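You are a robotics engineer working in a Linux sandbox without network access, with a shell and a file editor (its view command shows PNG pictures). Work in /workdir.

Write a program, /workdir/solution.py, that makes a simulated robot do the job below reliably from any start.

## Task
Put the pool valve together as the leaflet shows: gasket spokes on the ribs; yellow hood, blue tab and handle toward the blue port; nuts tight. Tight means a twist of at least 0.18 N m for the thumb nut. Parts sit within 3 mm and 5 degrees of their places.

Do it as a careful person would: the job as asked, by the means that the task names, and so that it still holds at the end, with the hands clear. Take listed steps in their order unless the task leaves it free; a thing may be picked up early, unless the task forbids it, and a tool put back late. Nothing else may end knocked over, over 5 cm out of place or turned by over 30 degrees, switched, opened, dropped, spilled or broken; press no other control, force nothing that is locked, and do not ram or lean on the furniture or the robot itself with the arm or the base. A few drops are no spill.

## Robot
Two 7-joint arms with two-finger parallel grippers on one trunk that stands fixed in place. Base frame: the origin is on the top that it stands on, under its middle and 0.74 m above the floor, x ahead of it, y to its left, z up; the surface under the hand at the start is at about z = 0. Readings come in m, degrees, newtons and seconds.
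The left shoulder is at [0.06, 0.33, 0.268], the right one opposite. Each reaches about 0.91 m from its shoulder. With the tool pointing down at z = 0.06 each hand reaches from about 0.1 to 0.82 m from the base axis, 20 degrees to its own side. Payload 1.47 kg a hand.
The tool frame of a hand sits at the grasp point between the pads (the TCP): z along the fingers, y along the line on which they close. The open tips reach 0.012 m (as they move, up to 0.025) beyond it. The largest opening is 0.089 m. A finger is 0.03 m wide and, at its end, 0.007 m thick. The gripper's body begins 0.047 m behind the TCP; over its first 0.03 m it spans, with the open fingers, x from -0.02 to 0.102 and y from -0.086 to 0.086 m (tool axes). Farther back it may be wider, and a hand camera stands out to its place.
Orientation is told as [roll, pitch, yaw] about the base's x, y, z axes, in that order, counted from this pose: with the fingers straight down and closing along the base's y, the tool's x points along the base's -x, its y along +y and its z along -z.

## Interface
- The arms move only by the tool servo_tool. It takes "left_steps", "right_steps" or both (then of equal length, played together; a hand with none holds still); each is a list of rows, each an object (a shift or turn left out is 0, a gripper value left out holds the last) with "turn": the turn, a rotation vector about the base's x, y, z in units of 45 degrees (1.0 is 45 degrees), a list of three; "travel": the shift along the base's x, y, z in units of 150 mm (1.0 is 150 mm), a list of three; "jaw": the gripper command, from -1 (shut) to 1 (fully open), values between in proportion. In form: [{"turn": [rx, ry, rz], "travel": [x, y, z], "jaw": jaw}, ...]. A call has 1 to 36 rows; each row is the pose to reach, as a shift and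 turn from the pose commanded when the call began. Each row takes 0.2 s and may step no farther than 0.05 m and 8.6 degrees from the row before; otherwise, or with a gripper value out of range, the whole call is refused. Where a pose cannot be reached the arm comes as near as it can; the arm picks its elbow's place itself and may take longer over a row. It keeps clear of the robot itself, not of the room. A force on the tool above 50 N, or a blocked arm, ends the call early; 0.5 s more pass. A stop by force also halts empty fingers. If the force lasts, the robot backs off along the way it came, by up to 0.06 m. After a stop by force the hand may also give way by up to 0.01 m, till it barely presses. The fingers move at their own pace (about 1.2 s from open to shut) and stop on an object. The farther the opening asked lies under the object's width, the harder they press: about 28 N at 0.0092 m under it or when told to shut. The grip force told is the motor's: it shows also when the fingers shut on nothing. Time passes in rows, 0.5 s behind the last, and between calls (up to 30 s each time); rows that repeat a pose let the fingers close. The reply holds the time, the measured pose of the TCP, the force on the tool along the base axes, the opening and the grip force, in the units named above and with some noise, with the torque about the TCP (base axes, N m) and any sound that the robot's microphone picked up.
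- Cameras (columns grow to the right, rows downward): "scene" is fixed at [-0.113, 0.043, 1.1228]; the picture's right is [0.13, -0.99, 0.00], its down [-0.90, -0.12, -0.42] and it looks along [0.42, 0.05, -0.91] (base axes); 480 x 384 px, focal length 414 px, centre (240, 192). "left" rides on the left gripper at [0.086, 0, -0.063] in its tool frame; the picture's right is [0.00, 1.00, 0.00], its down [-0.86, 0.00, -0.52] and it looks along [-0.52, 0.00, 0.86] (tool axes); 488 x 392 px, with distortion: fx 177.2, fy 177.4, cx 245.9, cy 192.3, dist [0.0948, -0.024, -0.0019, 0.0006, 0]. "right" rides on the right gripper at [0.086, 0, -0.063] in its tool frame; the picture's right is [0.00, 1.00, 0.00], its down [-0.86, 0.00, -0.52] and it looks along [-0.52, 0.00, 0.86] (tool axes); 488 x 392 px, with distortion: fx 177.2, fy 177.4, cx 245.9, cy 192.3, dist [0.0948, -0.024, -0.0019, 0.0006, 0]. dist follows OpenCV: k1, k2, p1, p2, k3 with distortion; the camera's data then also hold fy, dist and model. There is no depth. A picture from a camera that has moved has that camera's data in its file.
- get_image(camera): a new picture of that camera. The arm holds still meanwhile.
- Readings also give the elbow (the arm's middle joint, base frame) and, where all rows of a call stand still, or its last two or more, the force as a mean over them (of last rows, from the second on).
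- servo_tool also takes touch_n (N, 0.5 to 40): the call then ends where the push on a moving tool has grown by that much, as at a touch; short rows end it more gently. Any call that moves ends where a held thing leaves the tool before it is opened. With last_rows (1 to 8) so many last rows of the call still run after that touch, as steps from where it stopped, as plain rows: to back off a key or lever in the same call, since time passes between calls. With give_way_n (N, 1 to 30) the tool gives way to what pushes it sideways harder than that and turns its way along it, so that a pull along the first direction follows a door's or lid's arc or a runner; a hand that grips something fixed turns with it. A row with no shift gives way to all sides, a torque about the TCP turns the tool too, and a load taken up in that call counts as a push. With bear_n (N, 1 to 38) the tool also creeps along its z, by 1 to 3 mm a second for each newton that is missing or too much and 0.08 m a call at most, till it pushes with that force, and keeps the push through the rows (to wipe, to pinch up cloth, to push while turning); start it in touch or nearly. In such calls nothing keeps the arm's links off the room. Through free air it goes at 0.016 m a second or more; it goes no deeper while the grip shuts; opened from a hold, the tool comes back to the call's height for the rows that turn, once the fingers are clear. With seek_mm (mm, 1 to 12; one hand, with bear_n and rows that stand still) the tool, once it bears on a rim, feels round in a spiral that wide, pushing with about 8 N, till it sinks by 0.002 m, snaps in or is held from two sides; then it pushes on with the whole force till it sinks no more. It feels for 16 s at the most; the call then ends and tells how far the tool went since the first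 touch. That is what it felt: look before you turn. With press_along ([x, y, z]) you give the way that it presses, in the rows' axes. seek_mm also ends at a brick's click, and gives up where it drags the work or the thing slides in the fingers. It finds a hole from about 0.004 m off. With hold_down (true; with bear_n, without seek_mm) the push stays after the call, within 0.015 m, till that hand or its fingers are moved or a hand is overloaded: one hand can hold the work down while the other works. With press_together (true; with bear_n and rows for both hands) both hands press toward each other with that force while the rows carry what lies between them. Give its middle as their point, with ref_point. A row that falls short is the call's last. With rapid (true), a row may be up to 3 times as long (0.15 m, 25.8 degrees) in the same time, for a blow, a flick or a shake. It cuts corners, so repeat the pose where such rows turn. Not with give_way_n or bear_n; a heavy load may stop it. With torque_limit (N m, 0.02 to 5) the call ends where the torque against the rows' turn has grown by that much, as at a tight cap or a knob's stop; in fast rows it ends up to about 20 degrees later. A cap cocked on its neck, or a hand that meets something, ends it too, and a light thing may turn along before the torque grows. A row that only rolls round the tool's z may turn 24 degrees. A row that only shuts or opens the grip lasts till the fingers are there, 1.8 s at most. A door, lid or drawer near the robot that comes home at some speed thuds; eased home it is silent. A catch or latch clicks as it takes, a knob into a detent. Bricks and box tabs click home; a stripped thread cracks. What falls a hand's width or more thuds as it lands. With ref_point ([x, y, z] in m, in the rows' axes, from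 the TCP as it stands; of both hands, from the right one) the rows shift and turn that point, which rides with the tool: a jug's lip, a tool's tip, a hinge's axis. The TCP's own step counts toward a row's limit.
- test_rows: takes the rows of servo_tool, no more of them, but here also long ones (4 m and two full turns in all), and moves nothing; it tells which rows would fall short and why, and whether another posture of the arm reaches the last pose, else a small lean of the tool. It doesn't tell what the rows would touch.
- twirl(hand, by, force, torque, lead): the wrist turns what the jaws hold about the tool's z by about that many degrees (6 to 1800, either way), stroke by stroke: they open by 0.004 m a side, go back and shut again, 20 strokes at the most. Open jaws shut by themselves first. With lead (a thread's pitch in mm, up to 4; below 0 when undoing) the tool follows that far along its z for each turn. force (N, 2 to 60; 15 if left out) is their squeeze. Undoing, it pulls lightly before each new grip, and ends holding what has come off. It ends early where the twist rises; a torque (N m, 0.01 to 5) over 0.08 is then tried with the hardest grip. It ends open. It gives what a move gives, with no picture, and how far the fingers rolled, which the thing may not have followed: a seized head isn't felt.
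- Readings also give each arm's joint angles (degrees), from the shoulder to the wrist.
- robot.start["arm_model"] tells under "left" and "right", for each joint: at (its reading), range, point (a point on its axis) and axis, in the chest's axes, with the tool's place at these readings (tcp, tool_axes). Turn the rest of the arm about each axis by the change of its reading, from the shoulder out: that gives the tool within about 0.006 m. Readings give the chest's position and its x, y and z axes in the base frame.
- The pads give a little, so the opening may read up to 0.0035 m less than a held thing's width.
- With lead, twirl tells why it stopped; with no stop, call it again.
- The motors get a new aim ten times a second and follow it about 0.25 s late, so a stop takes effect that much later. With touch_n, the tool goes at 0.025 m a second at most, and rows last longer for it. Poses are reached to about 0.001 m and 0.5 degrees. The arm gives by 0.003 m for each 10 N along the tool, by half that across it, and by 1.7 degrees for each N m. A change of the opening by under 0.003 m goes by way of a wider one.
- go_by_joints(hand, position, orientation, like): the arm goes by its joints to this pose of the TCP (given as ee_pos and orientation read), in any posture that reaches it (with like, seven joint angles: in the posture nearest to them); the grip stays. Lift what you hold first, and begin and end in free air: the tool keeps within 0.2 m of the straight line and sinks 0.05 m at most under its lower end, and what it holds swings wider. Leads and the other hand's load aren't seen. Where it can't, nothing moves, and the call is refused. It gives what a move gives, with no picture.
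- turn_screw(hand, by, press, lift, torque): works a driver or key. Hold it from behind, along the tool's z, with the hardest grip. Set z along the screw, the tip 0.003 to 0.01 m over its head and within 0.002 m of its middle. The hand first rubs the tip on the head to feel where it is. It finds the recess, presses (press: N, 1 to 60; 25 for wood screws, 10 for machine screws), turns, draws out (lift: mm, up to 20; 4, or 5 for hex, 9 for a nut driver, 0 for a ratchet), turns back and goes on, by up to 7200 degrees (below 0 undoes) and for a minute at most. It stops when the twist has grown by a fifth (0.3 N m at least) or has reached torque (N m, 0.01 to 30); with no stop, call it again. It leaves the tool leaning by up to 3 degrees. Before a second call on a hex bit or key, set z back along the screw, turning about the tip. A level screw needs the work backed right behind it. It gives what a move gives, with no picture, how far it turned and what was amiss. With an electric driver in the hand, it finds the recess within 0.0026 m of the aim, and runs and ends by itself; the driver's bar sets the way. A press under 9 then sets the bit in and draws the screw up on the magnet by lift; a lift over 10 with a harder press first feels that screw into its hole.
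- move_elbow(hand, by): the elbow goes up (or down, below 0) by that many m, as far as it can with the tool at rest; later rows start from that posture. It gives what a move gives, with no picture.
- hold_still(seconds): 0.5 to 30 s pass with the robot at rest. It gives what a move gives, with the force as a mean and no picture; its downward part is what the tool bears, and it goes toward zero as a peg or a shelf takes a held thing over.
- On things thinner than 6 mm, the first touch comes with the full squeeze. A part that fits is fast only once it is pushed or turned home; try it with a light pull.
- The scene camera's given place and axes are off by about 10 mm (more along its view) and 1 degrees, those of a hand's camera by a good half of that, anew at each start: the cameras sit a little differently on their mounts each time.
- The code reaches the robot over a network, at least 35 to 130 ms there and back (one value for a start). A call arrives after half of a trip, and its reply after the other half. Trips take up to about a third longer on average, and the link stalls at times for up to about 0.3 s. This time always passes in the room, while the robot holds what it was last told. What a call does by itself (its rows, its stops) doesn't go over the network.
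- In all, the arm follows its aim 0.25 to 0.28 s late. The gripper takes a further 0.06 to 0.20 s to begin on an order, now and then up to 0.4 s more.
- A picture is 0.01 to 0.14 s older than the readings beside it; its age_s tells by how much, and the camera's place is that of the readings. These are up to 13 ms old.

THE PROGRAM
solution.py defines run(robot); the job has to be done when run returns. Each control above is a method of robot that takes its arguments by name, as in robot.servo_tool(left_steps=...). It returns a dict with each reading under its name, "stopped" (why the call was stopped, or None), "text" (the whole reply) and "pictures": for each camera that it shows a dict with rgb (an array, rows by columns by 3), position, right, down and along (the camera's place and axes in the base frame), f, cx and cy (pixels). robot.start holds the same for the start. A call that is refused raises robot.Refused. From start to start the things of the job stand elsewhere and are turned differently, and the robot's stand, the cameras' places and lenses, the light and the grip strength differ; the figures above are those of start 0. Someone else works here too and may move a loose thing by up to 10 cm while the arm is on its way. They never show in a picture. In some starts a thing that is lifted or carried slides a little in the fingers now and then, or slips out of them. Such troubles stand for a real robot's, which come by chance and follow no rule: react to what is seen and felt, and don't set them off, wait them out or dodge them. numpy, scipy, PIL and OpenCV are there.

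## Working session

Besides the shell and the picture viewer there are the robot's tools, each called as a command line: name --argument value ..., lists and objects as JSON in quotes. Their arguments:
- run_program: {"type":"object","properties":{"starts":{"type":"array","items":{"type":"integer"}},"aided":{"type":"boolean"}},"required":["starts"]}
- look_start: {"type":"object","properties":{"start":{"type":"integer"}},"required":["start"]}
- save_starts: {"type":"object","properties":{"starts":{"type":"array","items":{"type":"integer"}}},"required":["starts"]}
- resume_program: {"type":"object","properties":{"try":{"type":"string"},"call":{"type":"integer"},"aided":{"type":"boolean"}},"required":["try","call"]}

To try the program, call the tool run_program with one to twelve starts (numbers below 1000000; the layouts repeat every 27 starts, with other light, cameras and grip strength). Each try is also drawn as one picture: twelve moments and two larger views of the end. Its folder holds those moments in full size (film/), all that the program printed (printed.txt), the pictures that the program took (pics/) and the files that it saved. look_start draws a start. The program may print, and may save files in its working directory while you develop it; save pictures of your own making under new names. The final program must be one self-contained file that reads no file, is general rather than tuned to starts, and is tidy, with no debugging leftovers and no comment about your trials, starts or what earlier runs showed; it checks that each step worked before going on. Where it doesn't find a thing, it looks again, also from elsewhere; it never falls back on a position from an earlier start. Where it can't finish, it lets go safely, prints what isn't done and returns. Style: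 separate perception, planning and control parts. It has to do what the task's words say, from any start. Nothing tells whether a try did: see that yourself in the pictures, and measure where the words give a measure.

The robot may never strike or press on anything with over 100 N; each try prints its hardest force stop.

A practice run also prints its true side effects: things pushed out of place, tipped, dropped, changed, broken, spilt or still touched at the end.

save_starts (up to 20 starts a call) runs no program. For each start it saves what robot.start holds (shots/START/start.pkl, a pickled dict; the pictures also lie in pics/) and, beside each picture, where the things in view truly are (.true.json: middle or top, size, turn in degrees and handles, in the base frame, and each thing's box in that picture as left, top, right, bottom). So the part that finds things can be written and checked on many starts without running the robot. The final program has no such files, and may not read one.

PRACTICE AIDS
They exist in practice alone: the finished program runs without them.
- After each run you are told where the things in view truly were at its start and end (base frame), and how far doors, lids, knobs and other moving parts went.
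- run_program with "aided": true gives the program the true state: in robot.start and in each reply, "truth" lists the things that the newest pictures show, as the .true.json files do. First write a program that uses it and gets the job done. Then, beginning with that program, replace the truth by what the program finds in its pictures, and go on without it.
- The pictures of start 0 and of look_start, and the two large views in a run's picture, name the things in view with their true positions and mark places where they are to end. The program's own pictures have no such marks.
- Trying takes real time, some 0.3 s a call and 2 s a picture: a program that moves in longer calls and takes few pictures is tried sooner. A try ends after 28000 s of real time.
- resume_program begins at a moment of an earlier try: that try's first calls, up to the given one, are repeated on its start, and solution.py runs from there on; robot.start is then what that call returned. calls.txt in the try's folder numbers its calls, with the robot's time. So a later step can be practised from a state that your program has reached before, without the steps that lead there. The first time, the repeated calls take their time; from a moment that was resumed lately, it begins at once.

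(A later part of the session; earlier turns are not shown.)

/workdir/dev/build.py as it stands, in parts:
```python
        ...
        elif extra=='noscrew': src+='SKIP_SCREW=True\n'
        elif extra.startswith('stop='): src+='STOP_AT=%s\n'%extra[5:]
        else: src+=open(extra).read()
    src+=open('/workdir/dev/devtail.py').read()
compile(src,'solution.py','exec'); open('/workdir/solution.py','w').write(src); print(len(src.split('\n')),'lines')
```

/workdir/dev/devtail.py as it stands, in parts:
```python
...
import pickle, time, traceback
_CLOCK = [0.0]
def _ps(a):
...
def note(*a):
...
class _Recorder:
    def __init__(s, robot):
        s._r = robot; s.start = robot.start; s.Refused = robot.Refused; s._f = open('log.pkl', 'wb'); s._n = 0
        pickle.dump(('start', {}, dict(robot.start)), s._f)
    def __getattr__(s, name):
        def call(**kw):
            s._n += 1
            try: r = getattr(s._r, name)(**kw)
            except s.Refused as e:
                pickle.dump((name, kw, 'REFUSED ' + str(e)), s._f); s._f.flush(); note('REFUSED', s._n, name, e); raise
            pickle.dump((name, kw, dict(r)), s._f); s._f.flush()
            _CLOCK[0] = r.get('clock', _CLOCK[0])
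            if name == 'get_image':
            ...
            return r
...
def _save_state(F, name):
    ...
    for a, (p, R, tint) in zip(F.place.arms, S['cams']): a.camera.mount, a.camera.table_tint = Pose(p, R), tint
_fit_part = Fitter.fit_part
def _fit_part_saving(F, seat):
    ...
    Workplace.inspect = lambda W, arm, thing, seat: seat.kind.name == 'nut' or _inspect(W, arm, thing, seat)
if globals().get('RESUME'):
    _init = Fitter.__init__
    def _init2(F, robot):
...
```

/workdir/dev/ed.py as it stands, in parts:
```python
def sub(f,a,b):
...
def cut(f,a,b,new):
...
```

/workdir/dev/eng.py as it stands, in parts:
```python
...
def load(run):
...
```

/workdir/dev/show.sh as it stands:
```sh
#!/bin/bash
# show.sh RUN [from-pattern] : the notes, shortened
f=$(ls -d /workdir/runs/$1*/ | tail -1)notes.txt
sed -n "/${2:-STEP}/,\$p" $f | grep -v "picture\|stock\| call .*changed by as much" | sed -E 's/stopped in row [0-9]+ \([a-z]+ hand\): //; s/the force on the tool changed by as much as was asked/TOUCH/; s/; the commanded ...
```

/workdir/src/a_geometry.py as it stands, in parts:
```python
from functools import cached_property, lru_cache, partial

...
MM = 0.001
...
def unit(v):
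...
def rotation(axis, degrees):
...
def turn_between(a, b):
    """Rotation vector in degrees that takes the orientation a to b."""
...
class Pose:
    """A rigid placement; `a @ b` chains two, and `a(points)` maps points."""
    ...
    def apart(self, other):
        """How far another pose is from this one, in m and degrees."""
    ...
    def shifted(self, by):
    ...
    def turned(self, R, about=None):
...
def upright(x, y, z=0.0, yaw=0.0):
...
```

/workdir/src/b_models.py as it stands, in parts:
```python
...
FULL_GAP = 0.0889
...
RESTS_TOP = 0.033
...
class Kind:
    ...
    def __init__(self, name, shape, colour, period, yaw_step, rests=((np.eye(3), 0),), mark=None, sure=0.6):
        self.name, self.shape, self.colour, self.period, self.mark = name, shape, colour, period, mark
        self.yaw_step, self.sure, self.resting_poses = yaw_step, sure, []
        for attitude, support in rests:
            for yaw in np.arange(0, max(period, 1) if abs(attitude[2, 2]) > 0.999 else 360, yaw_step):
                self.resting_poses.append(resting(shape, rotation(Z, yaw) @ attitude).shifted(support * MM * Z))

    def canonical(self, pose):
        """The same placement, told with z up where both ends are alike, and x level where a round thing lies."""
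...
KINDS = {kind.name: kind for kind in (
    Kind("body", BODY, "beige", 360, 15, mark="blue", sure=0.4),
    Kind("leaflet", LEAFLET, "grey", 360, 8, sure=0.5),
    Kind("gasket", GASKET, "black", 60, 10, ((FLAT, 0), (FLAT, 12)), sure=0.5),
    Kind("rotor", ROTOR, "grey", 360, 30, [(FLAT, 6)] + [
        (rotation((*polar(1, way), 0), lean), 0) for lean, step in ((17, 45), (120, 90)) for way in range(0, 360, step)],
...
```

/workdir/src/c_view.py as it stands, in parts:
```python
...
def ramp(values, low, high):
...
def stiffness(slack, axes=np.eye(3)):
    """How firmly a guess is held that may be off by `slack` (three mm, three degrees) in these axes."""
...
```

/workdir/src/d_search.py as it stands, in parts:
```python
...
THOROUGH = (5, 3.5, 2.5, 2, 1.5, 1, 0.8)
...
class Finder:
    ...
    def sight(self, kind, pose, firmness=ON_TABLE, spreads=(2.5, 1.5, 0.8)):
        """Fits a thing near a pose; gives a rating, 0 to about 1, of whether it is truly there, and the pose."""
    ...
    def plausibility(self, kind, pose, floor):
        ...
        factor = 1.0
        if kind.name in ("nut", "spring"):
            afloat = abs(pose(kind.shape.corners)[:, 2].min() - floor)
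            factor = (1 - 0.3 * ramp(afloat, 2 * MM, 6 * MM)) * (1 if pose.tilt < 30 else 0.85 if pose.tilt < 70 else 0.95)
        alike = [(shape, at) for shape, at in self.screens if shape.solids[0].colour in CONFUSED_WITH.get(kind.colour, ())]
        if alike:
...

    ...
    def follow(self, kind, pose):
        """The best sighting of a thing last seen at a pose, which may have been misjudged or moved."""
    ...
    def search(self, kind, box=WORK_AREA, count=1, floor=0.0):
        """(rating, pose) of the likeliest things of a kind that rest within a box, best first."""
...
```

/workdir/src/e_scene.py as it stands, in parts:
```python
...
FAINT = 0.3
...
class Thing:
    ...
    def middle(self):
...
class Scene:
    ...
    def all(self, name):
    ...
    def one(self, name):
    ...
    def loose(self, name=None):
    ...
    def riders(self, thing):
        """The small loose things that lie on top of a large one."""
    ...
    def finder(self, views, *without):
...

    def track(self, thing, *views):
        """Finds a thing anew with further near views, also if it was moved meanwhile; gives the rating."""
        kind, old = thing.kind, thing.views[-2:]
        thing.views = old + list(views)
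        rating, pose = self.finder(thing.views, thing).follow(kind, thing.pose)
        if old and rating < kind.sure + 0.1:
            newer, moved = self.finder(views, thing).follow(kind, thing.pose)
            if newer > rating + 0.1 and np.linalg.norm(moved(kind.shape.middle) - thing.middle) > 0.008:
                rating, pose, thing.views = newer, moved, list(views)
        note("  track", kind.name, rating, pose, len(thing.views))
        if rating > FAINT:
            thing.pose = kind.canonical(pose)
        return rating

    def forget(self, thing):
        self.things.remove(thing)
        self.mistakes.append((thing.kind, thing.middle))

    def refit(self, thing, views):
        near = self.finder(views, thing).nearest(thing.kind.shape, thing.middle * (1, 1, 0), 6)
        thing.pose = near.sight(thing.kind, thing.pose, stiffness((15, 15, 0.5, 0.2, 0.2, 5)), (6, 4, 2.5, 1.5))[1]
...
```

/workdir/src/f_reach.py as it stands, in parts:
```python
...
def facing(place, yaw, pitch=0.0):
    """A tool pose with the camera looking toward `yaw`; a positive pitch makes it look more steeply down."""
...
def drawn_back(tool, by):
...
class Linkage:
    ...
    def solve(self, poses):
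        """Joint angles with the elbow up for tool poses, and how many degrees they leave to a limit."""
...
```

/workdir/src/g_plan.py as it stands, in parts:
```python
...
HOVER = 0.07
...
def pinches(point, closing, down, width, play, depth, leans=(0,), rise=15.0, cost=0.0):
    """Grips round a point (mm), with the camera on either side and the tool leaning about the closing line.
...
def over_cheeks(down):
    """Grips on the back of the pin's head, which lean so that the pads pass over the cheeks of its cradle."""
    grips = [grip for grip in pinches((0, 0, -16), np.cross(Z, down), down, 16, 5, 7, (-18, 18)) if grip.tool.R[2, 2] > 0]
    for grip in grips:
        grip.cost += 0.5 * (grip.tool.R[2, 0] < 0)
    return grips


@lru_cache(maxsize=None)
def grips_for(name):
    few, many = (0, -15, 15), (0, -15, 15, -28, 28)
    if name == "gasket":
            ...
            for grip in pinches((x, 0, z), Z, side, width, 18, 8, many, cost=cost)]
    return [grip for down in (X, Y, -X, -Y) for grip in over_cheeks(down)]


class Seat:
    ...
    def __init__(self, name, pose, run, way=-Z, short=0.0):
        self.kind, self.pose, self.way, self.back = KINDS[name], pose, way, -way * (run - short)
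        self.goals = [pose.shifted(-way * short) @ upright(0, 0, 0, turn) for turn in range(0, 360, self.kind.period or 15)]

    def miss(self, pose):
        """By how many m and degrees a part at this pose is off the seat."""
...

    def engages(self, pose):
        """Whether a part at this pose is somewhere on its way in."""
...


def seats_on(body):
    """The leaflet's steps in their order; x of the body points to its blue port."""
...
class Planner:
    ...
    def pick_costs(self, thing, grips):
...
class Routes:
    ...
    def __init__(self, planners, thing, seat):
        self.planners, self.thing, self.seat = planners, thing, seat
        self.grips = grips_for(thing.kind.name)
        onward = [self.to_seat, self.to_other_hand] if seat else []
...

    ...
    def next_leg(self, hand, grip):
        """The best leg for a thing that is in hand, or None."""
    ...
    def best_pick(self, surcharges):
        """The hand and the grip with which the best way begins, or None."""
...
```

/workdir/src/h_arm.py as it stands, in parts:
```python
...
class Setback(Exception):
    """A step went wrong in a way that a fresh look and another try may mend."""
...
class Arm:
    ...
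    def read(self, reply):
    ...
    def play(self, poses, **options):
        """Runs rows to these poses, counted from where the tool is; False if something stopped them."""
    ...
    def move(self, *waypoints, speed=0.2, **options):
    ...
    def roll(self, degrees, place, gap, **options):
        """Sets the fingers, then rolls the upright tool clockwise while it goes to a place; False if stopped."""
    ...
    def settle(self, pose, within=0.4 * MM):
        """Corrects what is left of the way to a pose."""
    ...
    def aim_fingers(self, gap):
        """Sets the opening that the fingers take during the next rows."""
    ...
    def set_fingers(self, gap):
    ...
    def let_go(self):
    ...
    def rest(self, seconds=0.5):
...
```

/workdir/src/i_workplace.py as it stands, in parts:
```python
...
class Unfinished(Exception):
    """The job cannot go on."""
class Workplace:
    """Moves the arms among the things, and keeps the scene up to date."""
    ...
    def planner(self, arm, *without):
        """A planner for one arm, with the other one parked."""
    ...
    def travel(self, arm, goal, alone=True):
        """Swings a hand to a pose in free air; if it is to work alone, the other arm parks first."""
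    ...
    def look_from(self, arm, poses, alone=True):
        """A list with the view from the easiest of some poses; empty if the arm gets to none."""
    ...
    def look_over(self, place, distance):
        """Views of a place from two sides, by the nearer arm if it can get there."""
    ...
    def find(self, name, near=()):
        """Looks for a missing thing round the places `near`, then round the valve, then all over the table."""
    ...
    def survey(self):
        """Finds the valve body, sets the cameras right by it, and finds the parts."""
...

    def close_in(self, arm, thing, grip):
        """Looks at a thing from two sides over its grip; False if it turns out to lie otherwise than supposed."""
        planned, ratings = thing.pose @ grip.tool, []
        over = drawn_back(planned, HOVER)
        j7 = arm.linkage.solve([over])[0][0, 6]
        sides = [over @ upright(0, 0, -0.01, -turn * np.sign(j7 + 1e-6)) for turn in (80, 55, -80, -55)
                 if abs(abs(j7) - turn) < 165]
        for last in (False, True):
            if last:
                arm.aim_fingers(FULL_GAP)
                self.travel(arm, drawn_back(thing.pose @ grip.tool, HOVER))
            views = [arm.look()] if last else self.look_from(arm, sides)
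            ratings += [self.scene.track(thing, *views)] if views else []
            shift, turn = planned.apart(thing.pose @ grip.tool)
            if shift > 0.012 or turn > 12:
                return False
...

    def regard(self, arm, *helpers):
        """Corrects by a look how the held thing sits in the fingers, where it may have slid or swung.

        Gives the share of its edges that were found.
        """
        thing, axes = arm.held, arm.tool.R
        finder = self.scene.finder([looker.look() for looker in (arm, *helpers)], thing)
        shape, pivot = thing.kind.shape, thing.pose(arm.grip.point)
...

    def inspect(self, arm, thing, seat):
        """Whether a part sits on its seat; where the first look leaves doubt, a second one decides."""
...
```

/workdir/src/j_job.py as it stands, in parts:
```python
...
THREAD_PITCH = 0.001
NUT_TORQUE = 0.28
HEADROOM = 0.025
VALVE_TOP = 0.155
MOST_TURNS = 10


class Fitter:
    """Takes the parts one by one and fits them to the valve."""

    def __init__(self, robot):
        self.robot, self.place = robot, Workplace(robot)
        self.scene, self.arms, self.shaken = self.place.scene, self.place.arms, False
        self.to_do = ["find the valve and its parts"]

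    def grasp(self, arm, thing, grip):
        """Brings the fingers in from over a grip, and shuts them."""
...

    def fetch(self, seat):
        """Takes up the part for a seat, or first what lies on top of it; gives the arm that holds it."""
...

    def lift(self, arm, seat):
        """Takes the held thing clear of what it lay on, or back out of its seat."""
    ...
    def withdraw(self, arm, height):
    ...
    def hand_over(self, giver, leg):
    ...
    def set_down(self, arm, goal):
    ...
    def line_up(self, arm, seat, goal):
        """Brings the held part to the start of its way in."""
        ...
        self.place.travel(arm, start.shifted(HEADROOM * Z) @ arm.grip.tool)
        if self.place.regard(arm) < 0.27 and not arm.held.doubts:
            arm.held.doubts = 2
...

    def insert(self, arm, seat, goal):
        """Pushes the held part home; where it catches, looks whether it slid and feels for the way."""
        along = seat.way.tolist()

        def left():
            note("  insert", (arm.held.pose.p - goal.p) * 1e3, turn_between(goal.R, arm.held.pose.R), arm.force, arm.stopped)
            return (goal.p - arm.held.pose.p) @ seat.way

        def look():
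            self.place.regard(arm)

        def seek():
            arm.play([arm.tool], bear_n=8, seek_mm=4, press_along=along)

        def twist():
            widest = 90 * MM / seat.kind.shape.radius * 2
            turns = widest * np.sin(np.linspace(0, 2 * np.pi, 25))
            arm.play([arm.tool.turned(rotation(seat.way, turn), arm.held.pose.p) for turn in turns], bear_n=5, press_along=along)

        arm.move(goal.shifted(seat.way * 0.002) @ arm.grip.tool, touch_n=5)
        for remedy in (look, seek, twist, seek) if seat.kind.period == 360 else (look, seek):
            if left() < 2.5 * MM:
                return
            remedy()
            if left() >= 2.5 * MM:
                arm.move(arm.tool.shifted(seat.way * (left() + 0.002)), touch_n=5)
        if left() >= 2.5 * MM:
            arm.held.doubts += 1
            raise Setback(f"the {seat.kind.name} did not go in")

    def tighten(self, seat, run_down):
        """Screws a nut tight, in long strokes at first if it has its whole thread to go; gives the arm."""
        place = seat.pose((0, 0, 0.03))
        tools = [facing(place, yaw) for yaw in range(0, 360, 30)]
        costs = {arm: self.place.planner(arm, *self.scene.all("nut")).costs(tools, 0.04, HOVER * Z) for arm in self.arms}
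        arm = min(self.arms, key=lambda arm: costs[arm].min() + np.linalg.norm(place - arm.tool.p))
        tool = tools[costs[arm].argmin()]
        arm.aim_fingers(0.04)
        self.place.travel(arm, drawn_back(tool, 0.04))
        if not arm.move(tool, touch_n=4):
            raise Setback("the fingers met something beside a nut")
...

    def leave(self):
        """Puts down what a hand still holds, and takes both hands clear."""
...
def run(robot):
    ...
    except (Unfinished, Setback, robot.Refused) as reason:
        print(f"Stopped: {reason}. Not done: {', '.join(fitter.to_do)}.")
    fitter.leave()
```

View /workdir/runs/017_start0/film.png

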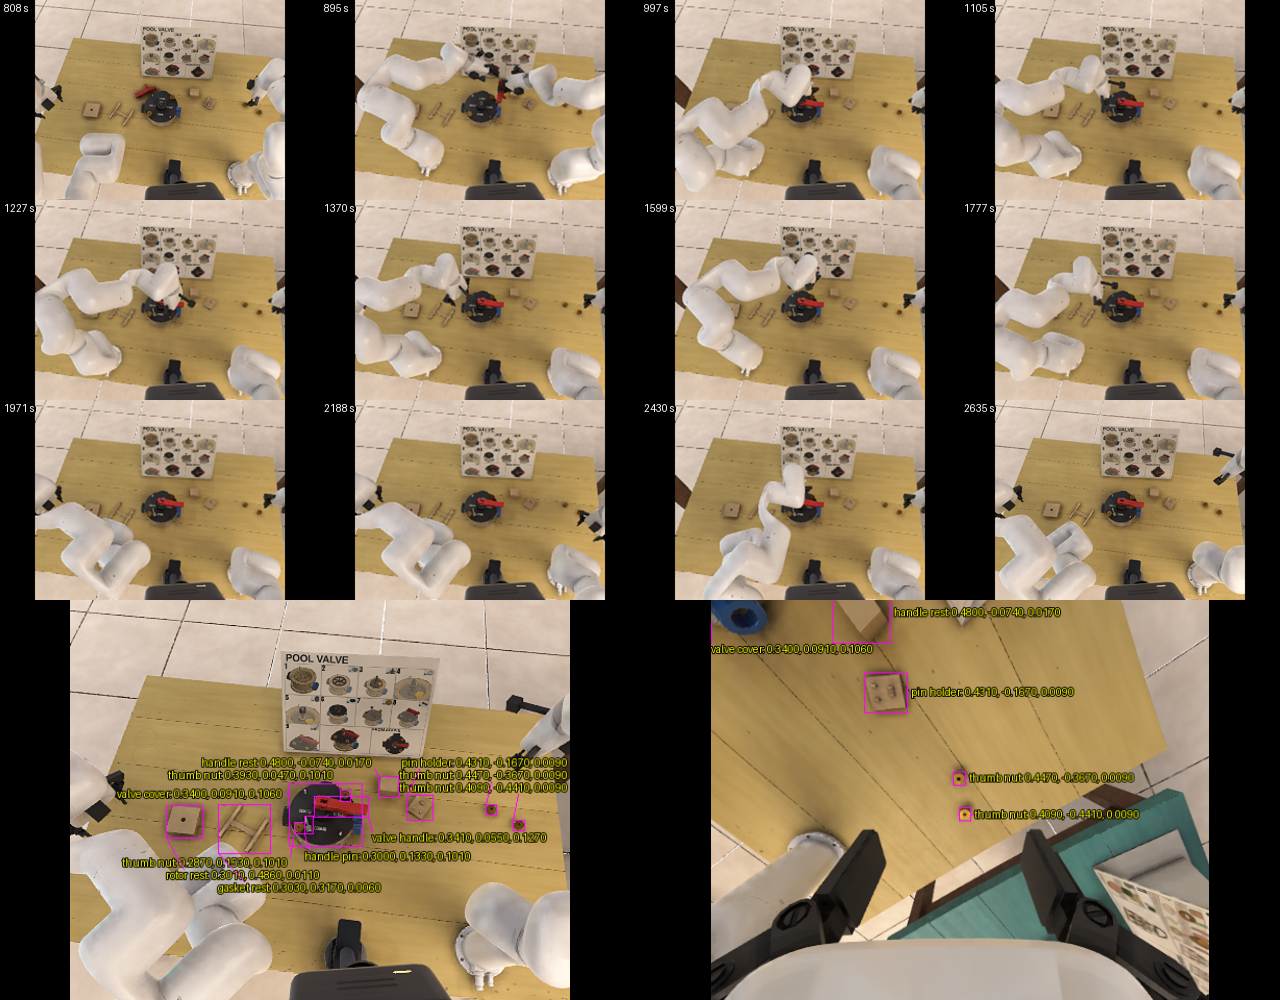

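```bash
cd /workdir/dev; cp -r ../src /tmp/src_bak2; cat > /tmp/e2.py <<'E'
import sys; sys.path.append('/workdir/dev')
from ed import *
b='src/b_models.py'; c='src/c_view.py'; d='src/d_search.py'; e='src/e_scene.py'; g='src/g_plan.py'; i='src/i_workplace.py'; j='src/j_job.py'; h='src/h_arm.py'
# --- tracking
cut(e,'    def track(self','    def forget(self','''    def track(self, thing, *views):
        """Finds a thing anew with further near views; gives the rating.

        If the newest view alone shows it better elsewhere, it was moved after the others were taken.
        """
        kind, eye = thing.kind, views[-1].eye.p
        thing.views = thing.views[-2:] + list(views)
        rating, pose = self.finder(thing.views, thing).follow(kind, thing.pose)
        for fresh in (list(views), [views[-1]]):
            if rating < kind.sure + 0.1 and len(fresh) < len(thing.views):
                newer, moved = self.finder(fresh, thing).follow(kind, thing.pose)
                aside = np.cross(moved(kind.shape.middle) - thing.middle, unit(thing.middle - eye))
                if newer > rating + 0.1 and np.linalg.norm(aside) > 0.008:
                    rating, pose, thing.views = newer, moved, fresh
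        note("  track", kind.name, rating, pose, len(thing.views))
        if rating > FAINT:
            thing.pose = kind.canonical(pose)
        return rating

''')
cut(i,'    def close_in(self','    def regard(self','''    def close_in(self, arm, thing, grip):
        """Looks at a thing from beside and from over its grip; False if it turns out to lie otherwise than supposed."""
        over = drawn_back(thing.pose @ grip.tool, HOVER)
        j7 = arm.linkage.solve([over])[0][0, 6]
        views = self.look_from(arm, [over @ upright(0, 0, -0.01, -turn * np.sign(j7 + 1e-6))
                                     for turn in (80, 55, -80, -55) if abs(abs(j7) - turn) < 165])
        arm.aim_fingers(FULL_GAP)
        self.travel(arm, over)
        if self.scene.track(thing, *views, arm.look()) < FAINT:
            thing.astray = True
            raise Setback(f"the {thing.kind.name} is not where it was seen")
        shift, turn = over.apart(drawn_back(thing.pose @ grip.tool, HOVER))
        return shift < 0.015 and turn < 10 and np.isfinite(self.planner(arm, thing).pick_costs(thing, [grip])[0])

''')
sub(i,'''    def regard(self, arm, *helpers):
        """Corrects by a look how the held thing sits in the fingers, where it may have slid or swung.

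        Gives the share of its edges that were found.
        """
        thing, axes = arm.held, arm.tool.R
''','''    def regard(self, arm, *helpers, way=-Z):
        """Corrects by a look how the held thing sits in the fingers, where it may have slid or swung.

        A small shift is taken to lie mostly along `way`. Gives the share of the edges that were found.
        """
        thing, across = arm.held, unit(np.cross(arm.tool.R[:, 1], way))
        axes = np.c_[across, arm.tool.R[:, 1], np.cross(across, arm.tool.R[:, 1])]
''')
# --- plausibility
sub(d,'''        if kind.name in ("nut", "spring"):
            afloat = abs(pose(kind.shape.corners)[:, 2].min() - floor)
            factor = (1 - 0.3 * ramp(afloat, 2 * MM, 6 * MM)) * (1 if pose.tilt < 30 else 0.85 if pose.tilt < 70 else 0.95)
''','''        lowest = pose(kind.shape.corners)[:, 2].min() - floor
        if kind.shape.small:
            afloat = min(abs(lowest - support) for support in ([0] if floor else kind.supports))
            factor = (1 - 0.3 * ramp(afloat, 2 * MM, 6 * MM)) * ramp(lowest, -0.015, -0.004)
        if kind.name in ("nut", "spring"):
            factor *= 1 if pose.tilt < 30 else 0.85 if pose.tilt < 70 else 0.95
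''')
sub(b,'''        self.yaw_step, self.sure, self.resting_poses = yaw_step, sure, []
''','''        self.yaw_step, self.sure, self.resting_poses = yaw_step, sure, []
        self.supports = {support * MM for _, support in rests}
''')
# --- pin grips
sub(g,'''def grips_for(name):
    few''','''def grips_for(name, raised):
    """The grips for a kind of thing; `raised` tells that it lies on a wooden rest."""
    few''')
sub(g,'''    return [grip for down in (X, Y, -X, -Y) for grip in over_cheeks(down)]
''','''    return [grip for down in (X, Y, -X, -Y) for grip in over_cheeks(down) + (
        [] if raised else pinches((0, 0, -16), np.cross(Z, down), down, 16, 12, 4.5))]
''')
sub(g,"self.grips = grips_for(thing.kind.name)","self.grips = grips_for(thing.kind.name, 0.013 < thing.middle[2] < RESTS_TOP)")
sub(g,'''    grips = [grip for grip in pinches((0, 0, -16), np.cross(Z, down), down, 16, 5, 7, (-18, 18)) if grip.tool.R[2, 2] > 0]
    for grip in grips:
        grip.cost += 0.5 * (grip.tool.R[2, 0] < 0)
    return grips
''','''    grips = pinches((0, 0, -16), np.cross(Z, down), down, 16, 5, 6.3, (-18, 18))
    return [grip for grip in grips if grip.tool.R[2, 2] > 0]
''')
sub(g,'''        self.kind, self.pose, self.way, self.back = KINDS[name], pose, way, -way * (run - short)
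''','''        self.kind, self.pose, self.way, self.back = KINDS[name], pose, way, -way * (run - short)
        self.part, self.turns = None, 0
''')
# --- job
cut(j,'    def fetch(self','    def lift(self','''    def part_for(self, seat):
        name = seat.kind.name
        if not self.scene.loose(name):
            self.place.find(name)
        return min(self.scene.loose(name), key=lambda thing: np.linalg.norm(thing.middle - seat.pose.p))

    def fetch(self, part, seat):
        """Takes up the part for a seat, or first what lies on top of it."""
        thing = (self.scene.riders(part) + [part])[0]
        routes = self.place.routes(thing, seat if thing is part else None)
        pick = routes.best_pick({arm: np.linalg.norm(thing.middle - arm.tool.p) / 2 for arm in self.arms})
        if pick is None:
            thing.astray = True
            raise Setback(f"there is no way to take the {thing.kind.name} as it seems to lie")
        arm, grip = pick
        ready = self.place.close_in(arm, thing, grip)
        if thing is part and seat.fits(part.pose):
            self.confirm(arm, part, seat)
        elif ready:
            self.grasp(arm, thing, grip)

''')
sub(j,"self.place.regard(arm) < 0.27","self.place.regard(arm, way=seat.way) < 0.27")
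cut(j,'    def insert(self','    def leave(self','''    def insert(self, arm, seat, goal):
        """Pushes the held part home; where it catches, looks whether it slid and feels for the way."""
        along = seat.way.tolist()

        def left():
            note("  insert", (arm.held.pose.p - goal.p) * 1e3, turn_between(goal.R, arm.held.pose.R), arm.force, arm.stopped)
            return (goal.p - arm.held.pose.p) @ seat.way

        def look():
            self.place.regard(arm, way=seat.way)

        def seek():
            arm.play([arm.tool], bear_n=8, seek_mm=4, press_along=along)

        def twist():
            widest = 90 * MM / seat.kind.shape.radius * 2
            turns = widest * np.sin(np.linspace(0, 2 * np.pi, 25))
            arm.play([arm.tool.turned(rotation(seat.way, turn), arm.held.pose.p) for turn in turns], bear_n=5, press_along=along)

        def start_over(higher):
            start = goal.shifted(seat.back + higher * MM * Z) @ arm.grip.tool
            arm.move(arm.tool.shifted(((start.p - arm.tool.p) @ seat.way) * seat.way), start, speed=0.03)
            arm.settle(start)

        remedies = [look, seek, twist, seek] if seat.kind.period == 360 else [look, seek]
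        if seat.kind.name == "pin":
            remedies = [partial(start_over, higher) for higher in (2, -2, 4, -4, 6)]
        for remedy in [None] + remedies:
            if remedy:
                remedy()
            if left() >= 2.5 * MM:
                arm.move(arm.tool.shifted(seat.way * (left() + 0.002)), touch_n=4)
            if left() < 2.5 * MM:
                return
        arm.held.doubts += 1
        raise Setback(f"the {seat.kind.name} did not go in")

    def tighten(self, nut, seat):
        """Runs a nut down its stud in long light strokes and twirls it tight; gives the arm that did it."""
        place = seat.pose((0, 0, 0.03))
        tools = [facing(place, yaw) for yaw in range(0, 360, 30)]
        costs = {arm: self.place.planner(arm, nut).costs(tools, 0.04, HOVER * Z) for arm in self.arms}
        arm = min(self.arms, key=lambda arm: costs[arm].min() + np.linalg.norm(place - arm.tool.p))
        tool = tools[costs[arm].argmin()]
        arm.aim_fingers(0.04)
        self.place.travel(arm, drawn_back(tool, 0.04))
        nut.astray = True
        if not arm.move(tool, touch_n=4):
            raise Setback("the fingers met something beside a nut")
        arm.settle(tool)
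        for _ in range(8):
            arm.roll(-165 - arm.joints[6], place + THREAD_PITCH / 2 * Z, 0.033)
            free = arm.roll(340, place - THREAD_PITCH / 2 * Z, 0.0215, torque_limit=0.1)
            note("  stroke", arm.tool, arm.gap, arm.force, arm.joints.round())
            if arm.gap < 0.0225:
                raise Setback("there is no nut on the stud")
            if not free:
                break
        for _ in range(4):
            reply = self.robot.twirl(hand=arm.side, by=900, force=15, torque=NUT_TORQUE, lead=THREAD_PITCH / MM)
            arm.read(reply)
            arm.aim_fingers(arm.gap)
            note("  twirl", arm.tool, reply["fingers rolled"], reply["strokes"], arm.stopped, arm.gap)
            if twist_reached(arm.stopped) >= LEAST_TORQUE and arm.gap > 0.028:
                nut.astray, nut.pose = False, seat.pose
                self.withdraw(arm, 0.17)
                return arm
        raise Setback("a nut did not become tight")

    def confirm(self, arm, part, seat):
        """Finishes a part that lies on its seat, and checks it there."""
        if seat.kind.name == "nut":
            arm = self.tighten(part, seat)
        if not self.place.inspect(arm, part, seat):
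            raise Setback(f"the {seat.kind.name} does not sit right")
        seat.part, part.placed, self.jolted = part, True, False

    def carry_on(self, arm, seat):
        """Takes the held thing one leg further."""
        thing = arm.held
        own_seat = seat if thing.kind is seat.kind else None
        self.lift(arm, own_seat)
        leg = self.place.routes(thing, own_seat).next_leg(arm, arm.grip)
        if leg is None:
            raise Unfinished(f"the {thing.kind.name} cannot be brought to its place")
        if leg.taken:
            self.hand_over(arm, leg)
        elif not leg.seat:
            self.set_down(arm, leg.goal)
        else:
            self.line_up(arm, seat, leg.goal)
            self.jolted = True
            self.insert(arm, seat, leg.goal)
            arm.let_go()
            self.withdraw(arm, 0.17 if seat.kind.name == "nut" else 0.195)
            thing.pose = Pose(seat.pose.p, leg.goal.R)
            self.confirm(arm, thing, seat)

    def recover(self):
        """After a setback: frees the empty hands, and looks for what has gone astray."""
        for arm in self.arms:
            if not arm.held and arm.tool.p[2] < 0.18:
                arm.set_fingers(min(arm.gap + 0.01, FULL_GAP))
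                self.withdraw(arm, 0.2)
        for thing in [thing for thing in self.scene.things if thing.astray]:
            self.scene.forget(thing)
            self.place.find(thing.kind.name, [thing.middle])
        self.shaken = False

    def review(self, seat):
        """Checks that a failed insertion has left the part before it on its seat."""
        self.jolted = False
        views = self.place.look_over(seat.pose.p, 0.17)
        if views and not self.place.judge(views, seat.part, seat):
            seat.part.placed, seat.part = False, None

    def advance(self, seat):
        """Does the next thing toward filling a seat."""
        holder = next((arm for arm in self.arms if arm.held), None)
        before = self.seats[self.seats.index(seat) - 1]
        if self.shaken:
            self.recover()
        elif holder:
            self.carry_on(holder, seat)
        elif self.jolted and before.part and seat.kind.name in ("cover", "pin"):
            self.review(before)
        else:
            part = self.part_for(seat)
            if seat.kind.name == "nut" and seat.engages(part.pose) and part.pose.tilt < 20:
                self.confirm(None, part, seat)
            else:
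                self.fetch(part, seat)

    def unfilled(self):
        return [seat for seat in self.seats if not seat.part]

    def assemble(self):
        self.place.survey()
        self.seats = seats_on(self.scene.one("body").pose)
        while self.unfilled():
            seat = self.unfilled()[0]
            seat.turns += 1
            if seat.turns > MOST_TURNS:
                raise Unfinished(f"too many setbacks with the {seat.kind.name}")
            try:
                self.advance(seat)
            except Setback as setback:
                print(f"Setback: {setback}.")
                note("SETBACK", setback)
                self.shaken = True

''')
sub(j,'''        self.scene, self.arms, self.shaken = self.place.scene, self.place.arms, False
        self.to_do = ["find the valve and its parts"]
''','''        self.scene, self.arms, self.seats = self.place.scene, self.place.arms, []
        self.shaken = self.jolted = False
''')
sub(j,'''    """Takes the parts one by one and fits them to the valve."""
''','''    """Takes the parts one by one and fits them to the valve.

    It is `shaken` after a setback, and the valve is `jolted` after an insertion that did not succeed.
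    """
''')
sub(j,'''        print(f"Stopped: {reason}. Not done: {', '.join(fitter.to_do)}.")''','''        names = [seat.kind.name for seat in fitter.unfilled()] or ["any part"]
        print(f"Stopped: {reason}. Not fitted: {', '.join(names)}.")''')
sub(j,'''MOST_TURNS = 10

''','''MOST_TURNS = 30


def twist_reached(reason):
    """The twist that a twirl has put on, by the reason that it gives for stopping."""
    slipping = re.search(r"at about ([\\d.]+) N m", reason or "")
    return NUT_TORQUE if "torque asked" in (reason or "") else float(slipping[1]) if slipping else 0.0

''')
sub(j,"NUT_TORQUE = 0.28\n","NUT_TORQUE, LEAST_TORQUE = 0.28, 0.22\n")
sub('src/a_geometry.py',"from functools","import re\nfrom functools")
sub(g,'''    def engages(self, pose):''','''    def fits(self, pose, most_shift=0.004, most_turn=4.0):
        shift, turn = self.miss(pose)
        return shift < most_shift and turn < most_turn

    def engages(self, pose):''')
cut(i,'    def inspect(self',None,'''    def judge(self, views, thing, seat, *limits):
        """Whether the views show a part on its seat; if not, notes where it seems to be."""
        rating, pose = self.scene.finder(views, thing).sight(thing.kind, thing.pose, stiffness((2, 2, 3, 2, 2, 5)), THOROUGH)
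        note("INSPECT", thing.kind.name, rating, pose, np.multiply(seat.miss(pose), (1e3, 1)), len(views))
        good = rating > FAINT and seat.fits(pose, *limits)
        if not good and len(views) > 1:
            thing.pose = thing.kind.canonical(pose)
        return good

    def inspect(self, arm, thing, seat):
        """Whether a part sits on its seat; where the first look leaves doubt, a second one decides."""
        arm.set_fingers(FULL_GAP)
        views = [arm.look()]
        if self.judge(views, thing, seat, 0.003, 2.5):
            return True
        views += self.look_from(arm, [facing((*seat.pose.p[:2], 0.2), arm.tool.yaw + 180 + turn)
                                      for turn in (90, -90, 60, -60, 130, -130)])
        return self.judge(views, thing, seat)
''')
E
python3 /tmp/e2.py
python3 - <<'E'
s=open('/workdir/dev/devtail.py').read()
i=s.index('_fit_part = Fitter.fit_part'); 
s=s[:i]+'''_advance = Fitter.advance
def _advance_saving(F, seat):
    if globals().get('RESUME') and not getattr(F, '_resumed', False):
        F._resumed = True
        for s in F.seats:
            near = [t for t in F.scene.all(s.kind.name) if t.placed and np.linalg.norm(t.pose.p - s.pose.p) < 0.01]
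            if near: s.part = near[0]
        seat.turns = 0; return
    index = F.seats.index(seat)
    if index >= globals().get('STOP_AT', 99): raise SystemError('stop')
    if seat.turns == 1: _save_state(F, 'state_%d.pkl' % F.robot._n); note('STEP', index, seat.kind.name, 'after call', F.robot._n); F._since = _CLOCK[0]
    _STEP[0] = getattr(F, '_since', 0) or F.robot.start['clock']
    _advance(F, seat)
Fitter.advance = _advance_saving
if globals().get('SKIP_SCREW'):
    def _no_tighten(F, nut, seat): return min(F.arms, key=lambda a: np.linalg.norm(a.tool.p - seat.pose.p))
    Fitter.tighten = _no_tighten
    _inspect = Workplace.inspect
    Workplace.inspect = lambda W, arm, thing, seat: seat.kind.name == 'nut' or _inspect(W, arm, thing, seat)
'''+s[s.index("if globals().get('RESUME'):\n    _init"):]
s=s.replace("_CLOCK = [0.0]","_CLOCK = [0.0]; _STEP = [0.0]")
s=s.replace("            s._n += 1\n","            s._n += 1\n            if _CLOCK[0] - _STEP[0] > globals().get('CAP', 330): raise SystemError('step too long')\n")
s=s.replace("s._n = 0\n","s._n = 0\n        _CLOCK[0] = _STEP[0] = robot.start['clock']\n")
open('/workdir/dev/devtail.py','w').write(s)
s=open('/workdir/dev/build.py').read()
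s=s.replace("        elif extra.startswith('stop=')","        elif extra.startswith('cap='): src+='CAP=%s\\n'%extra[4:]\n        elif extra.startswith('stop=')")
open('/workdir/dev/build.py','w').write(s)
E
cd ..; python3 - <<'E'
import pickle
S=pickle.load(open('/workdir/runs/016_start0/state_508.pkl','rb')); print([(t[0],t[1].round(3),t[3]) for t in S['things']])
E
python3 dev/build.py resume=016_start0:508 cap=150
```

```text
[('leaflet', array([ 0.677,  0.048, -0.002]), False), ('body', array([ 0.34 ,  0.1  , -0.001]), False), ('cover', array([0.34 , 0.1  , 0.083]), True), ('rotor', array([0.339, 0.099, 0.059]), True), ('gasket', array([0.34 , 0.1  , 0.053]), True), ('handle', array([0.34 , 0.1  , 0.126]), True), ('nut', array([0.287, 0.047, 0.092]), True), ('nut', array([0.393, 0.153, 0.092]), True), ('nut', array([0.393, 0.047, 0.092]), True), ('washer', array([0.341, 0.101, 0.078]), True), ('spring', array([0.341, 0.1  , 0.082]), True), ('pin', array([ 0.423, -0.162,  0.017]), False), ('nut', array([0.287, 0.153, 0.092]), True)]
2068 lines
```

resume_program --try "016_start0" --call 508 --aided true

```text
start 0: the program ran to its end; ended at 1077 s after 63 calls; force stops 0; side effects: none; picture: runs/018_start0/film.png
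truly, at the start (base frame, m): spoked gasket middle [0.263, 0.294, 0.016], turned -37.0 degrees; thrust washer middle [0.22, 0.024, 0.003], turned 65.0 degrees; valve spring middle [0.468, 0.414, 0.012], turned 89.0 degrees; valve cover middle [0.236, -0.152, 0.021], turned 110.0 degrees; valve handle middle [0.47, 0.216, 0.013], turned -53.0 degrees; handle pin middle [0.429, -0.166, 0.018], turned -118.0 degrees; thumb nut middle [0.409, -0.441, 0.009], turned -94.0 degrees; thumb nut middle [0.525, -0.242, 0.009], turned 28.0 degrees; thumb nut middle [0.442, -0.358, 0.009], turned 146.0 degrees; thumb nut middle [0.291, -0.344, 0.009], turned -170.0 degrees; leaflet middle [0.676, 0.046, 0.133], turned -86.0 degrees; pin holder middle [0.429, -0.166, 0.009], turned -118.0 degrees; handle rest middle [0.48, -0.074, 0.017], turned -90.0 degrees
truly, at the end (base frame, m): valve rotor middle [0.34, 0.1, 0.097], turned -90.0 degrees; valve cover middle [0.34, 0.091, 0.106], turned -90.0 degrees; valve handle middle [0.34, 0.056, 0.127], turned -90.0 degrees; handle pin middle [0.452, -0.069, 0.008], turned 8.0 degrees; thumb nut middle [0.409, -0.441, 0.009], turned -94.0 degrees; thumb nut middle [0.393, 0.047, 0.101], turned 38.0 degrees; thumb nut middle [0.447, -0.367, 0.009], turned 19.0 degrees; thumb nut middle [0.287, 0.153, 0.101], turned -130.0 degrees; gasket rest middle [0.303, 0.317, 0.006], turned -112.0 degrees; rotor rest middle [0.301, 0.486, 0.011], turned -89.0 degrees; handle rest middle [0.481, -0.074, 0.017], turned -90.0 degrees; leaflet middle [0.676, 0.046, 0.133], turned -86.0 degrees; pin holder middle [0.431, -0.165, 0.009], turned -120.0 degrees
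Setback: the pin slipped out of the fingers.
Setback: there is no way to take the pin as it seems to lie.
Setback: there is no way to take the pin as it seems to lie.
in (10, -10, 25) for turn in (60, 30, 100)])
                                  ^^^^^^^^^^^^^^^^^^^^^^^^^^^^^^^^^^^^^^^^^^^^^^^^^^^^^^
  File "solution.py", line 1561, in look_from
    return [arm.look()]
            ~~~~~~~~^^
  File "solution.py", line 1485, in look
    self.rest()
    ~~~~~~~~~^^
  File "solution.py", line 1482, in rest
    self.read(self.robot.hold_still(seconds=seconds))
              ~~~~~~~~~~~~~~~~~~~~~^^^^^^^^^^^^^^^^^
  File "solution.py", line 2012, in call
    if _CLOCK[0] - _STEP[0] > globals().get('CAP', 330): raise SystemError('step too long')
                                                         ^^^^^^^^^^^^^^^^^^^^^^^^^^^^^^^^^^
SystemError: step too long

END clock 1077 real 219
```

```bash
cd /workdir; W=220 dev/show.sh 018 choose | head -70; cd dev; cat > t17.py <<'E'
from eng import *
import sys
L=load(sys.argv[1]); c=0
for i,(n,kw,r) in enumerate(L[:int(sys.argv[3])]):
    if isinstance(r,dict):
        c=r.get('clock',c); T=r.get('truth'); T=T['things'] if isinstance(T,dict) else T or []
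        s=sys.argv[4] if len(sys.argv)>4 else 'right'
        print(i,n,c,r.get(s+'_ee_pos'),r.get(s+'_finger_gap'),r.get(s+'_gripper_force'),r.get(s+'_contact_force'),[(t['centre'],t['yaw'],t['tilt']) for t in T if any(w in t['name'] for w in sys.argv[2].split(','))],(r.get('stopped') or '')[:50])
E
python3 t17.py 018 "handle pin,valve handle" 30 | cut -c1-250
```

```text
 925.5 choose pin (422.9 -162.0 17.1 y62.1 t88.7) to_seat 7.727 right (401.5 -150.7 38.7 y-27.9 t160.7) 
 929.7 travel left (185.1 546.5 300.0 y60.0 t175.0) [0.0011 0.168 ] [-16. -60. -27. 145. -25. 88. 29.] [-60. -51. -0. 146. -0. 80. -0.] 
 932.3 travel right (378.1 -138.3 114.3 y52.6 t160.7) [0.0009 0.4049] [-1. -15. 40. 154. -15. 32. -1.] [35. -12. 2. 153. -31. 35. 10.] 
 936.4 travel right (381.1 -139.9 104.8 y-27.9 t160.7) [0.0003 0.2148] [-19. -20. 59. 155. -2. 28. 70.] [34. -10. 2. 153. -33. 33. 92.] 
 937.5 track pin 0.6109 (423.2 -161.1 17.5 y58.9 t89.7) 2 | err [0.9 0.9 -0.5] true y-118 t90
 943.6 settled [-0.0002 -0.0001 -0.0003] [0.3189 -0.0233 -0.1236] 
 945.0 at grip [-0.0453 0.327 0.5669] TOUCH 
 946.2 clasp pin 0.0157 0.016 [-0.29 0.16 1.07] 
 950.6 call 522 servo_tool the held thing left the tool [] 
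 950.6 SETBACK the pin slipped out of the fingers 
 954.4 travel right (301.6 -394.7 300.0 y-15.0 t175.0) [0.0043 0.3162] [-14. -50. -1. 146. -1. 79. 1.] [-15. -51. -0. 146. -0. 80. -0.] 
 959.6 travel left (325.8 42.7 225.4 y-104.7 t170.0) [0.0019 0.3762] [43. -18. -1. 138. 10. 57. -68.] [44. -18. -1. 138. 10. 56. -67.] 
 964.7 travel left (350.3 67.5 225.4 y15.3 t170.0) [0.0003 0.2071] [21. -20. 24. 138. -1. 56. 60.] [46. -18. 1. 138. -10. 56. 67.] 
 965.9 find pin [0.3309 0.0622 0.2067] 0.6089 (435.7 105.7 78.5 y1.5 t98.3) | err [-16.1 167. 69.4] true y8 t90
 965.9 SETBACK there is no way to take the pin as it seems to lie 
 977.1 travel left (435.3 77.9 165.4 y-91.7 t170.0) [0.0006 0.1209] [27. -2. 3. 131. 12. 46. -69.] [31. -4. -0. 130. 12. 49. -68.] 
 982.1 travel left (453.7 107.6 165.4 y28.3 t170.0) [0.0015 0.2524] [24. -2. 9. 131. -12. 46. 69.] [33. -2. 0. 132. -12. 46. 69.] 
 983.2 find pin [0.4359 0.098 0.0774] 0.7159 (359.5 193.7 71.1 y82.1 t100.8) | err [-84.9 261.7 61.7] true y8 t90
 983.2 SETBACK there is no way to take the pin as it seems to lie 
 995.2 travel left (369.2 172.7 165.4 y-84.1 t170.0) [0.0005 0.3581] [39. -24. -16. 152. 3. 46. -62.] [23. -25. -1. 150. 11. 51. -68.] 
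1000.7 travel left (383.4 204.5 165.4 y35.9 t170.0) [0.0013 0.3622] [10. -24. 16. 152. -3. 46. 63.] [25. -26. 1. 148. -10. 55. 67.] 
1001.9 find pin [0.3671 0.1927 0.0697] 0.5085 (357.5 199.6 76.4 y-77.9 t101.0) | err [-102. 267. 66.9] true y8 t90
1014.1 travel left (348.9 209.5 158.6 y-84.5 t170.0) [0.0005 0.144 ] [36. -31. -19. 158. -1. 48. -65.] [19. -29. -1. 157. 11. 48. -74.] 
1020.6 travel left (347.1 186.8 158.6 y75.5 t170.0) [0.0007 0.4986] [2. -25. 30. 150. 2. 55. 103.] [32. -25. 1. 146. -10. 63. 113.] 
1021.7 track pin 0.5139 (350.3 197.1 74.6 y-89.3 t97.2) 2 | err [-109.5 266. 65.6] true y8 t90
1029.6 travel left (336.8 80.1 225.4 y-99.4 t170.0) [0.0012 0.6087] [40. -22. -2. 141. 9. 57. -66.] [38. -22. -1. 141. 10. 57. -67.] 
1034.7 travel left (358.9 107.0 225.4 y20.6 t170.0) [0.0012 0.2473] [17. -24. 23. 141. 1. 56. 58.] [40. -22. 1. 141. -10. 57. 67.] 
1035.8 find pin [0.3401 0.1 -0.0006] 0.443 (435.2 100.2 75.0 y-177.5 t100.3) | err [-17.1 176.8 65.6] true y8 t90
1047.9 travel left (435.0 119.4 157.3 y-90.7 t170.0) [0.0014 0.2647] [28. -5. -3. 136. 13. 45. -74.] [26. -8. -0. 133. 11. 52. -72.] 
1053.4 travel left (424.8 102.2 157.3 y29.3 t170.0) [0.0019 0.2031] [20. -5. 16. 136. -11. 45. 73.] [35. -8. 0. 133. -11. 52. 72.] 
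1054.5 track pin 0.5457 (437.8 102.2 77.0 y178.4 t100.5) 2 | err [-14. 178.8 67.6] true y8 t90
1060.2 travel left (449.6 73.9 165.4 y-91.2 t170.0) [0.0016 0.2975] [20. 1. 10. 129. 12. 46. -69.] [30. 1. 0. 129. 12. 47. -69.] 
1065.3 travel left (467.7 103.7 165.4 y28.8 t170.0) [0.0002 0.2364] [21. 1. 11. 129. -12. 46. 69.] [32. 1. -0. 129. -12. 46. 69.] 
1066.4 find pin [0.45 0.094 0. ] 0.578 (365.6 195.6 65.6 y-111.4 t100.2) | err [-93.6 267.4 56.3] true y8 t90
1077.4 travel left (357.2 209.9 147.9 y-83.8 t170.0) [0.0008 0.3245] [35. -28. -19. 157. 1. 45. -66.] [18. -32. -1. 151. 10. 58. -72.] 
Traceback (most recent call last):
 File "solution.py", line 2028, in run
 try: _run(_Recorder(robot))
 ~~~~^^^^^^^^^^^^^^^^^^
 File "solution.py", line 1973, in run
 fitter.assemble()
 ~~~~~~~~~~~~~~~^^
 File "solution.py", line 1946, in assemble
 self.advance(seat)
 ~~~~~~~~~~~~^^^^^^
 File "solution.py", line 2054, in _advance_saving
 _advance(F, seat)
 ~~~~~~~~^^^^^^^^^
 File "solution.py", line 1922, in advance
 self.recover()
 ~~~~~~~~~~~~^^
 File "solution.py", line 1907, in recover
 self.place.find(thing.kind.name, [thing.middle])
 ~~~~~~~~~~~~~~~^^^^^^^^^^^^^^^^^^^^^^^^^^^^^^^^^
 File "solution.py", line 1613, in find
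 closer = self.look_over(thing.middle, 0.16 + kind.shape.radius / 2) if rating < kind.sure else []
 ~~~~~~~~~~~~~~^^^^^^^^^^^^^^^^^^^^^^^^^^^^^^^^^^^^^^^^^^^^
 File "solution.py", line 1595, in look_over
 views += self.look_from(arm, [aimed_at(place, distance, heading + side * turn, pitch)
 ~~~~~~~~~~~~~~^^^^^^^^^^^^^^^^^^^^^^^^^^^^^^^^^^^^^^^^^^^^^^^^^^^^^^^^^^^^^^
 File "solution.py", line 1561, in look_from
 return [arm.look()]
 ~~~~~~~~^^
 File "solution.py", line 1485, in look
 self.rest()
 ~~~~~~~~~^^
 File "solution.py", line 1482, in rest
 self.read(self.robot.hold_still(seconds=seconds))
0 start 925.5 [0.3005, -0.3943, 0.2994] 0.039 0.1 [-0.1, 0.5, -0.8] [([0.34, 0.056, 0.127], -90.0, 10), ([0.429, -0.166, 0.018], -118.0, 90)] 
1 servo_tool 929.7 [0.3005, -0.3942, 0.2994] 0.039 0.1 [0.3, 0.5, 0.3] [([0.34, 0.056, 0.127], -90.0, 10), ([0.429, -0.166, 0.018], -118.0, 90)] 
2 servo_tool 932.3 [0.3777, -0.1376, 0.1139] 0.0888 0.1 [-0.1, 0.4, 0.6] [([0.34, 0.056, 0.127], -90.0, 10), ([0.429, -0.166, 0.018], -118.0, 90)] 
3 hold_still 933.4 [0.378, -0.1378, 0.1142] 0.0888 0.1 [0.3, -1.2, 0.5] [([0.34, 0.056, 0.127], -90.0, 10), ([0.429, -0.166, 0.018], -118.0, 90)] 
4 get_image 933.4 None None None None [([0.34, 0.056, 0.127], -90.0, 10), ([0.429, -0.166, 0.018], -118.0, 90)] 
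5 servo_tool 936.4 [0.381, -0.14, 0.1051] 0.0888 0.1 [-0.1, -1.2, 0.6] [([0.34, 0.056, 0.127], -90.0, 10), ([0.429, -0.166, 0.018], -118.0, 90)] 
6 hold_still 937.5 [0.381, -0.14, 0.105] 0.0888 0.0 [-0.4, 1.0, -0.2] [([0.34, 0.056, 0.127], -90.0, 10), ([0.429, -0.166, 0.018], -118.0, 90)] 
7 get_image 937.5 None None None None [([0.34, 0.056, 0.127], -90.0, 10), ([0.429, -0.166, 0.018], -118.0, 90)] 
8 servo_tool 940.1 [0.3864, -0.1389, 0.0966] 0.0214 0.0 [-0.2, 0.4, -0.3] [([0.34, 0.056, 0.127], -90.0, 10), ([0.429, -0.166, 0.018], -118.0, 90)] 
9 servo_tool 942.6 [0.4003, -0.1473, 0.051] 0.0214 0.1 [0.3, -0.3, 0.6] [([0.34, 0.056, 0.127], -90.0, 10), ([0.429, -0.166, 0.018], -118.0, 90)] 
10 servo_tool 943.6 [0.3993, -0.1469, 0.0506] 0.0214 0.1 [0.3, 0.0, 0.7] [([0.34, 0.056, 0.127], -90.0, 10), ([0.429, -0.166, 0.018], -118.0, 90)] 
11 servo_tool 945.0 [0.4027, -0.1484, 0.0401] 0.0214 0.2 [-0.4, -0.3, 0.4] [([0.34, 0.056, 0.127], -90.0, 10), ([0.429, -0.166, 0.018], -118.0, 90)] stopped in row 1 (right hand): the force on the to
12 servo_tool 946.2 [0.4027, -0.1482, 0.0403] 0.0157 28.1 [0.3, 0.9, 2.0] [([0.34, 0.056, 0.127], -90.0, 10), ([0.431, -0.165, 0.018], -121.0, 90)] 
13 servo_tool 947.9 [0.4019, -0.1489, 0.0883] 0.0157 27.6 [1.3, -0.4, -0.5] [([0.34, 0.056, 0.127], -90.0, 10), ([0.43, -0.166, 0.066], -121.0, 90)] 
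14 servo_tool 950.6 [0.2992, 0.065, 0.2298] 0.0 20.4 [-0.6, 0.1, 0.9] [([0.34, 0.056, 0.127], -90.0, 10), ([0.354, -0.011, 0.152], -34.0, 84)] stopped in row 10 (right hand): the held thing lef
15 servo_tool 954.4 [0.3055, -0.3963, 0.3008] 0.0 20.4 [0.9, 0.5, 0.1] [([0.34, 0.056, 0.127], -90.0, 10), ([0.452, -0.069, 0.008], 8.0, 90)] 
16 servo_tool 956.0 [0.3055, -0.3964, 0.3007] 0.0 21.2 [0.5, 0.3, -0.1] [([0.34, 0.056, 0.127], -90.0, 10), ([0.452, -0.069, 0.008], 8.0, 90)] 
17 go_by_joints 958.8 [0.3054, -0.3965, 0.3007] 0.0 21.1 [0.2, 0.3, -0.2] [([0.34, 0.056, 0.127], -90.0, 10), ([0.452, -0.069, 0.008], 8.0, 90)] 
18 servo_tool 959.6 [0.3055, -0.3963, 0.3007] 0.0 20.9 [-0.7, 0.7, 0.4] [([0.34, 0.056, 0.127], -90.0, 10), ([0.452, -0.069, 0.008], 8.0, 90)] 
19 hold_still 960.8 [0.3055, -0.3964, 0.3007] 0.0 19.9 [0.5, 0.0, 0.5] [([0.34, 0.056, 0.127], -90.0, 10), ([0.452, -0.069, 0.008], 8.0, 90)] 
20 get_image 960.8 None None None None [([0.34, 0.056, 0.127], -90.0, 10), ([0.452, -0.069, 0.008], 8.0, 90)] 
21 servo_tool 964.7 [0.3055, -0.3964, 0.3007] 0.0 20.4 [0.8, -0.4, 0.3] [([0.34, 0.056, 0.127], -90.0, 10), ([0.452, -0.069, 0.008], 8.0, 90)] 
22 hold_still 965.9 [0.3055, -0.3964, 0.3007] 0.0 20.7 [0.1, 0.5, 0.4] [([0.34, 0.056, 0.127], -90.0, 10), ([0.452, -0.069, 0.008], 8.0, 90)] 
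23 get_image 965.9 None None None None [([0.34, 0.056, 0.127], -90.0, 10), ([0.452, -0.069, 0.008], 8.0, 90)] 
24 servo_tool 977.1 [0.3055, -0.3963, 0.3007] 0.0 20.5 [-0.6, -0.9, -0.5] [([0.34, 0.056, 0.127], -90.0, 10), ([0.452, -0.069, 0.008], 8.0, 90)] 
25 hold_still 978.2 [0.3055, -0.3963, 0.3007] 0.0 20.8 [-0.7, -0.2, -0.1] [([0.34, 0.056, 0.127], -90.0, 10), ([0.452, -0.069, 0.008], 8.0, 90)] 
26 get_image 978.2 None None None None [([0.34, 0.056, 0.127], -90.0, 10), ([0.452, -0.069, 0.008], 8.0, 90)] 
27 servo_tool 982.1 [0.3055, -0.3963, 0.3007] 0.0 20.8 [0.5, 0.0, 0.6] [([0.34, 0.056, 0.127], -90.0, 10), ([0.452, -0.069, 0.008], 8.0, 90)] 
28 hold_still 983.2 [0.3055, -0.3964, 0.3007] 0.0 21.2 [-0.8, 0.1, 0.7] [([0.34, 0.056, 0.127], -90.0, 10), ([0.452, -0.069, 0.008], 8.0, 90)] 
29 get_image 983.2 None None None None [([0.34, 0.056, 0.127], -90.0, 10), ([0.452, -0.069, 0.008], 8.0, 90)] 
```

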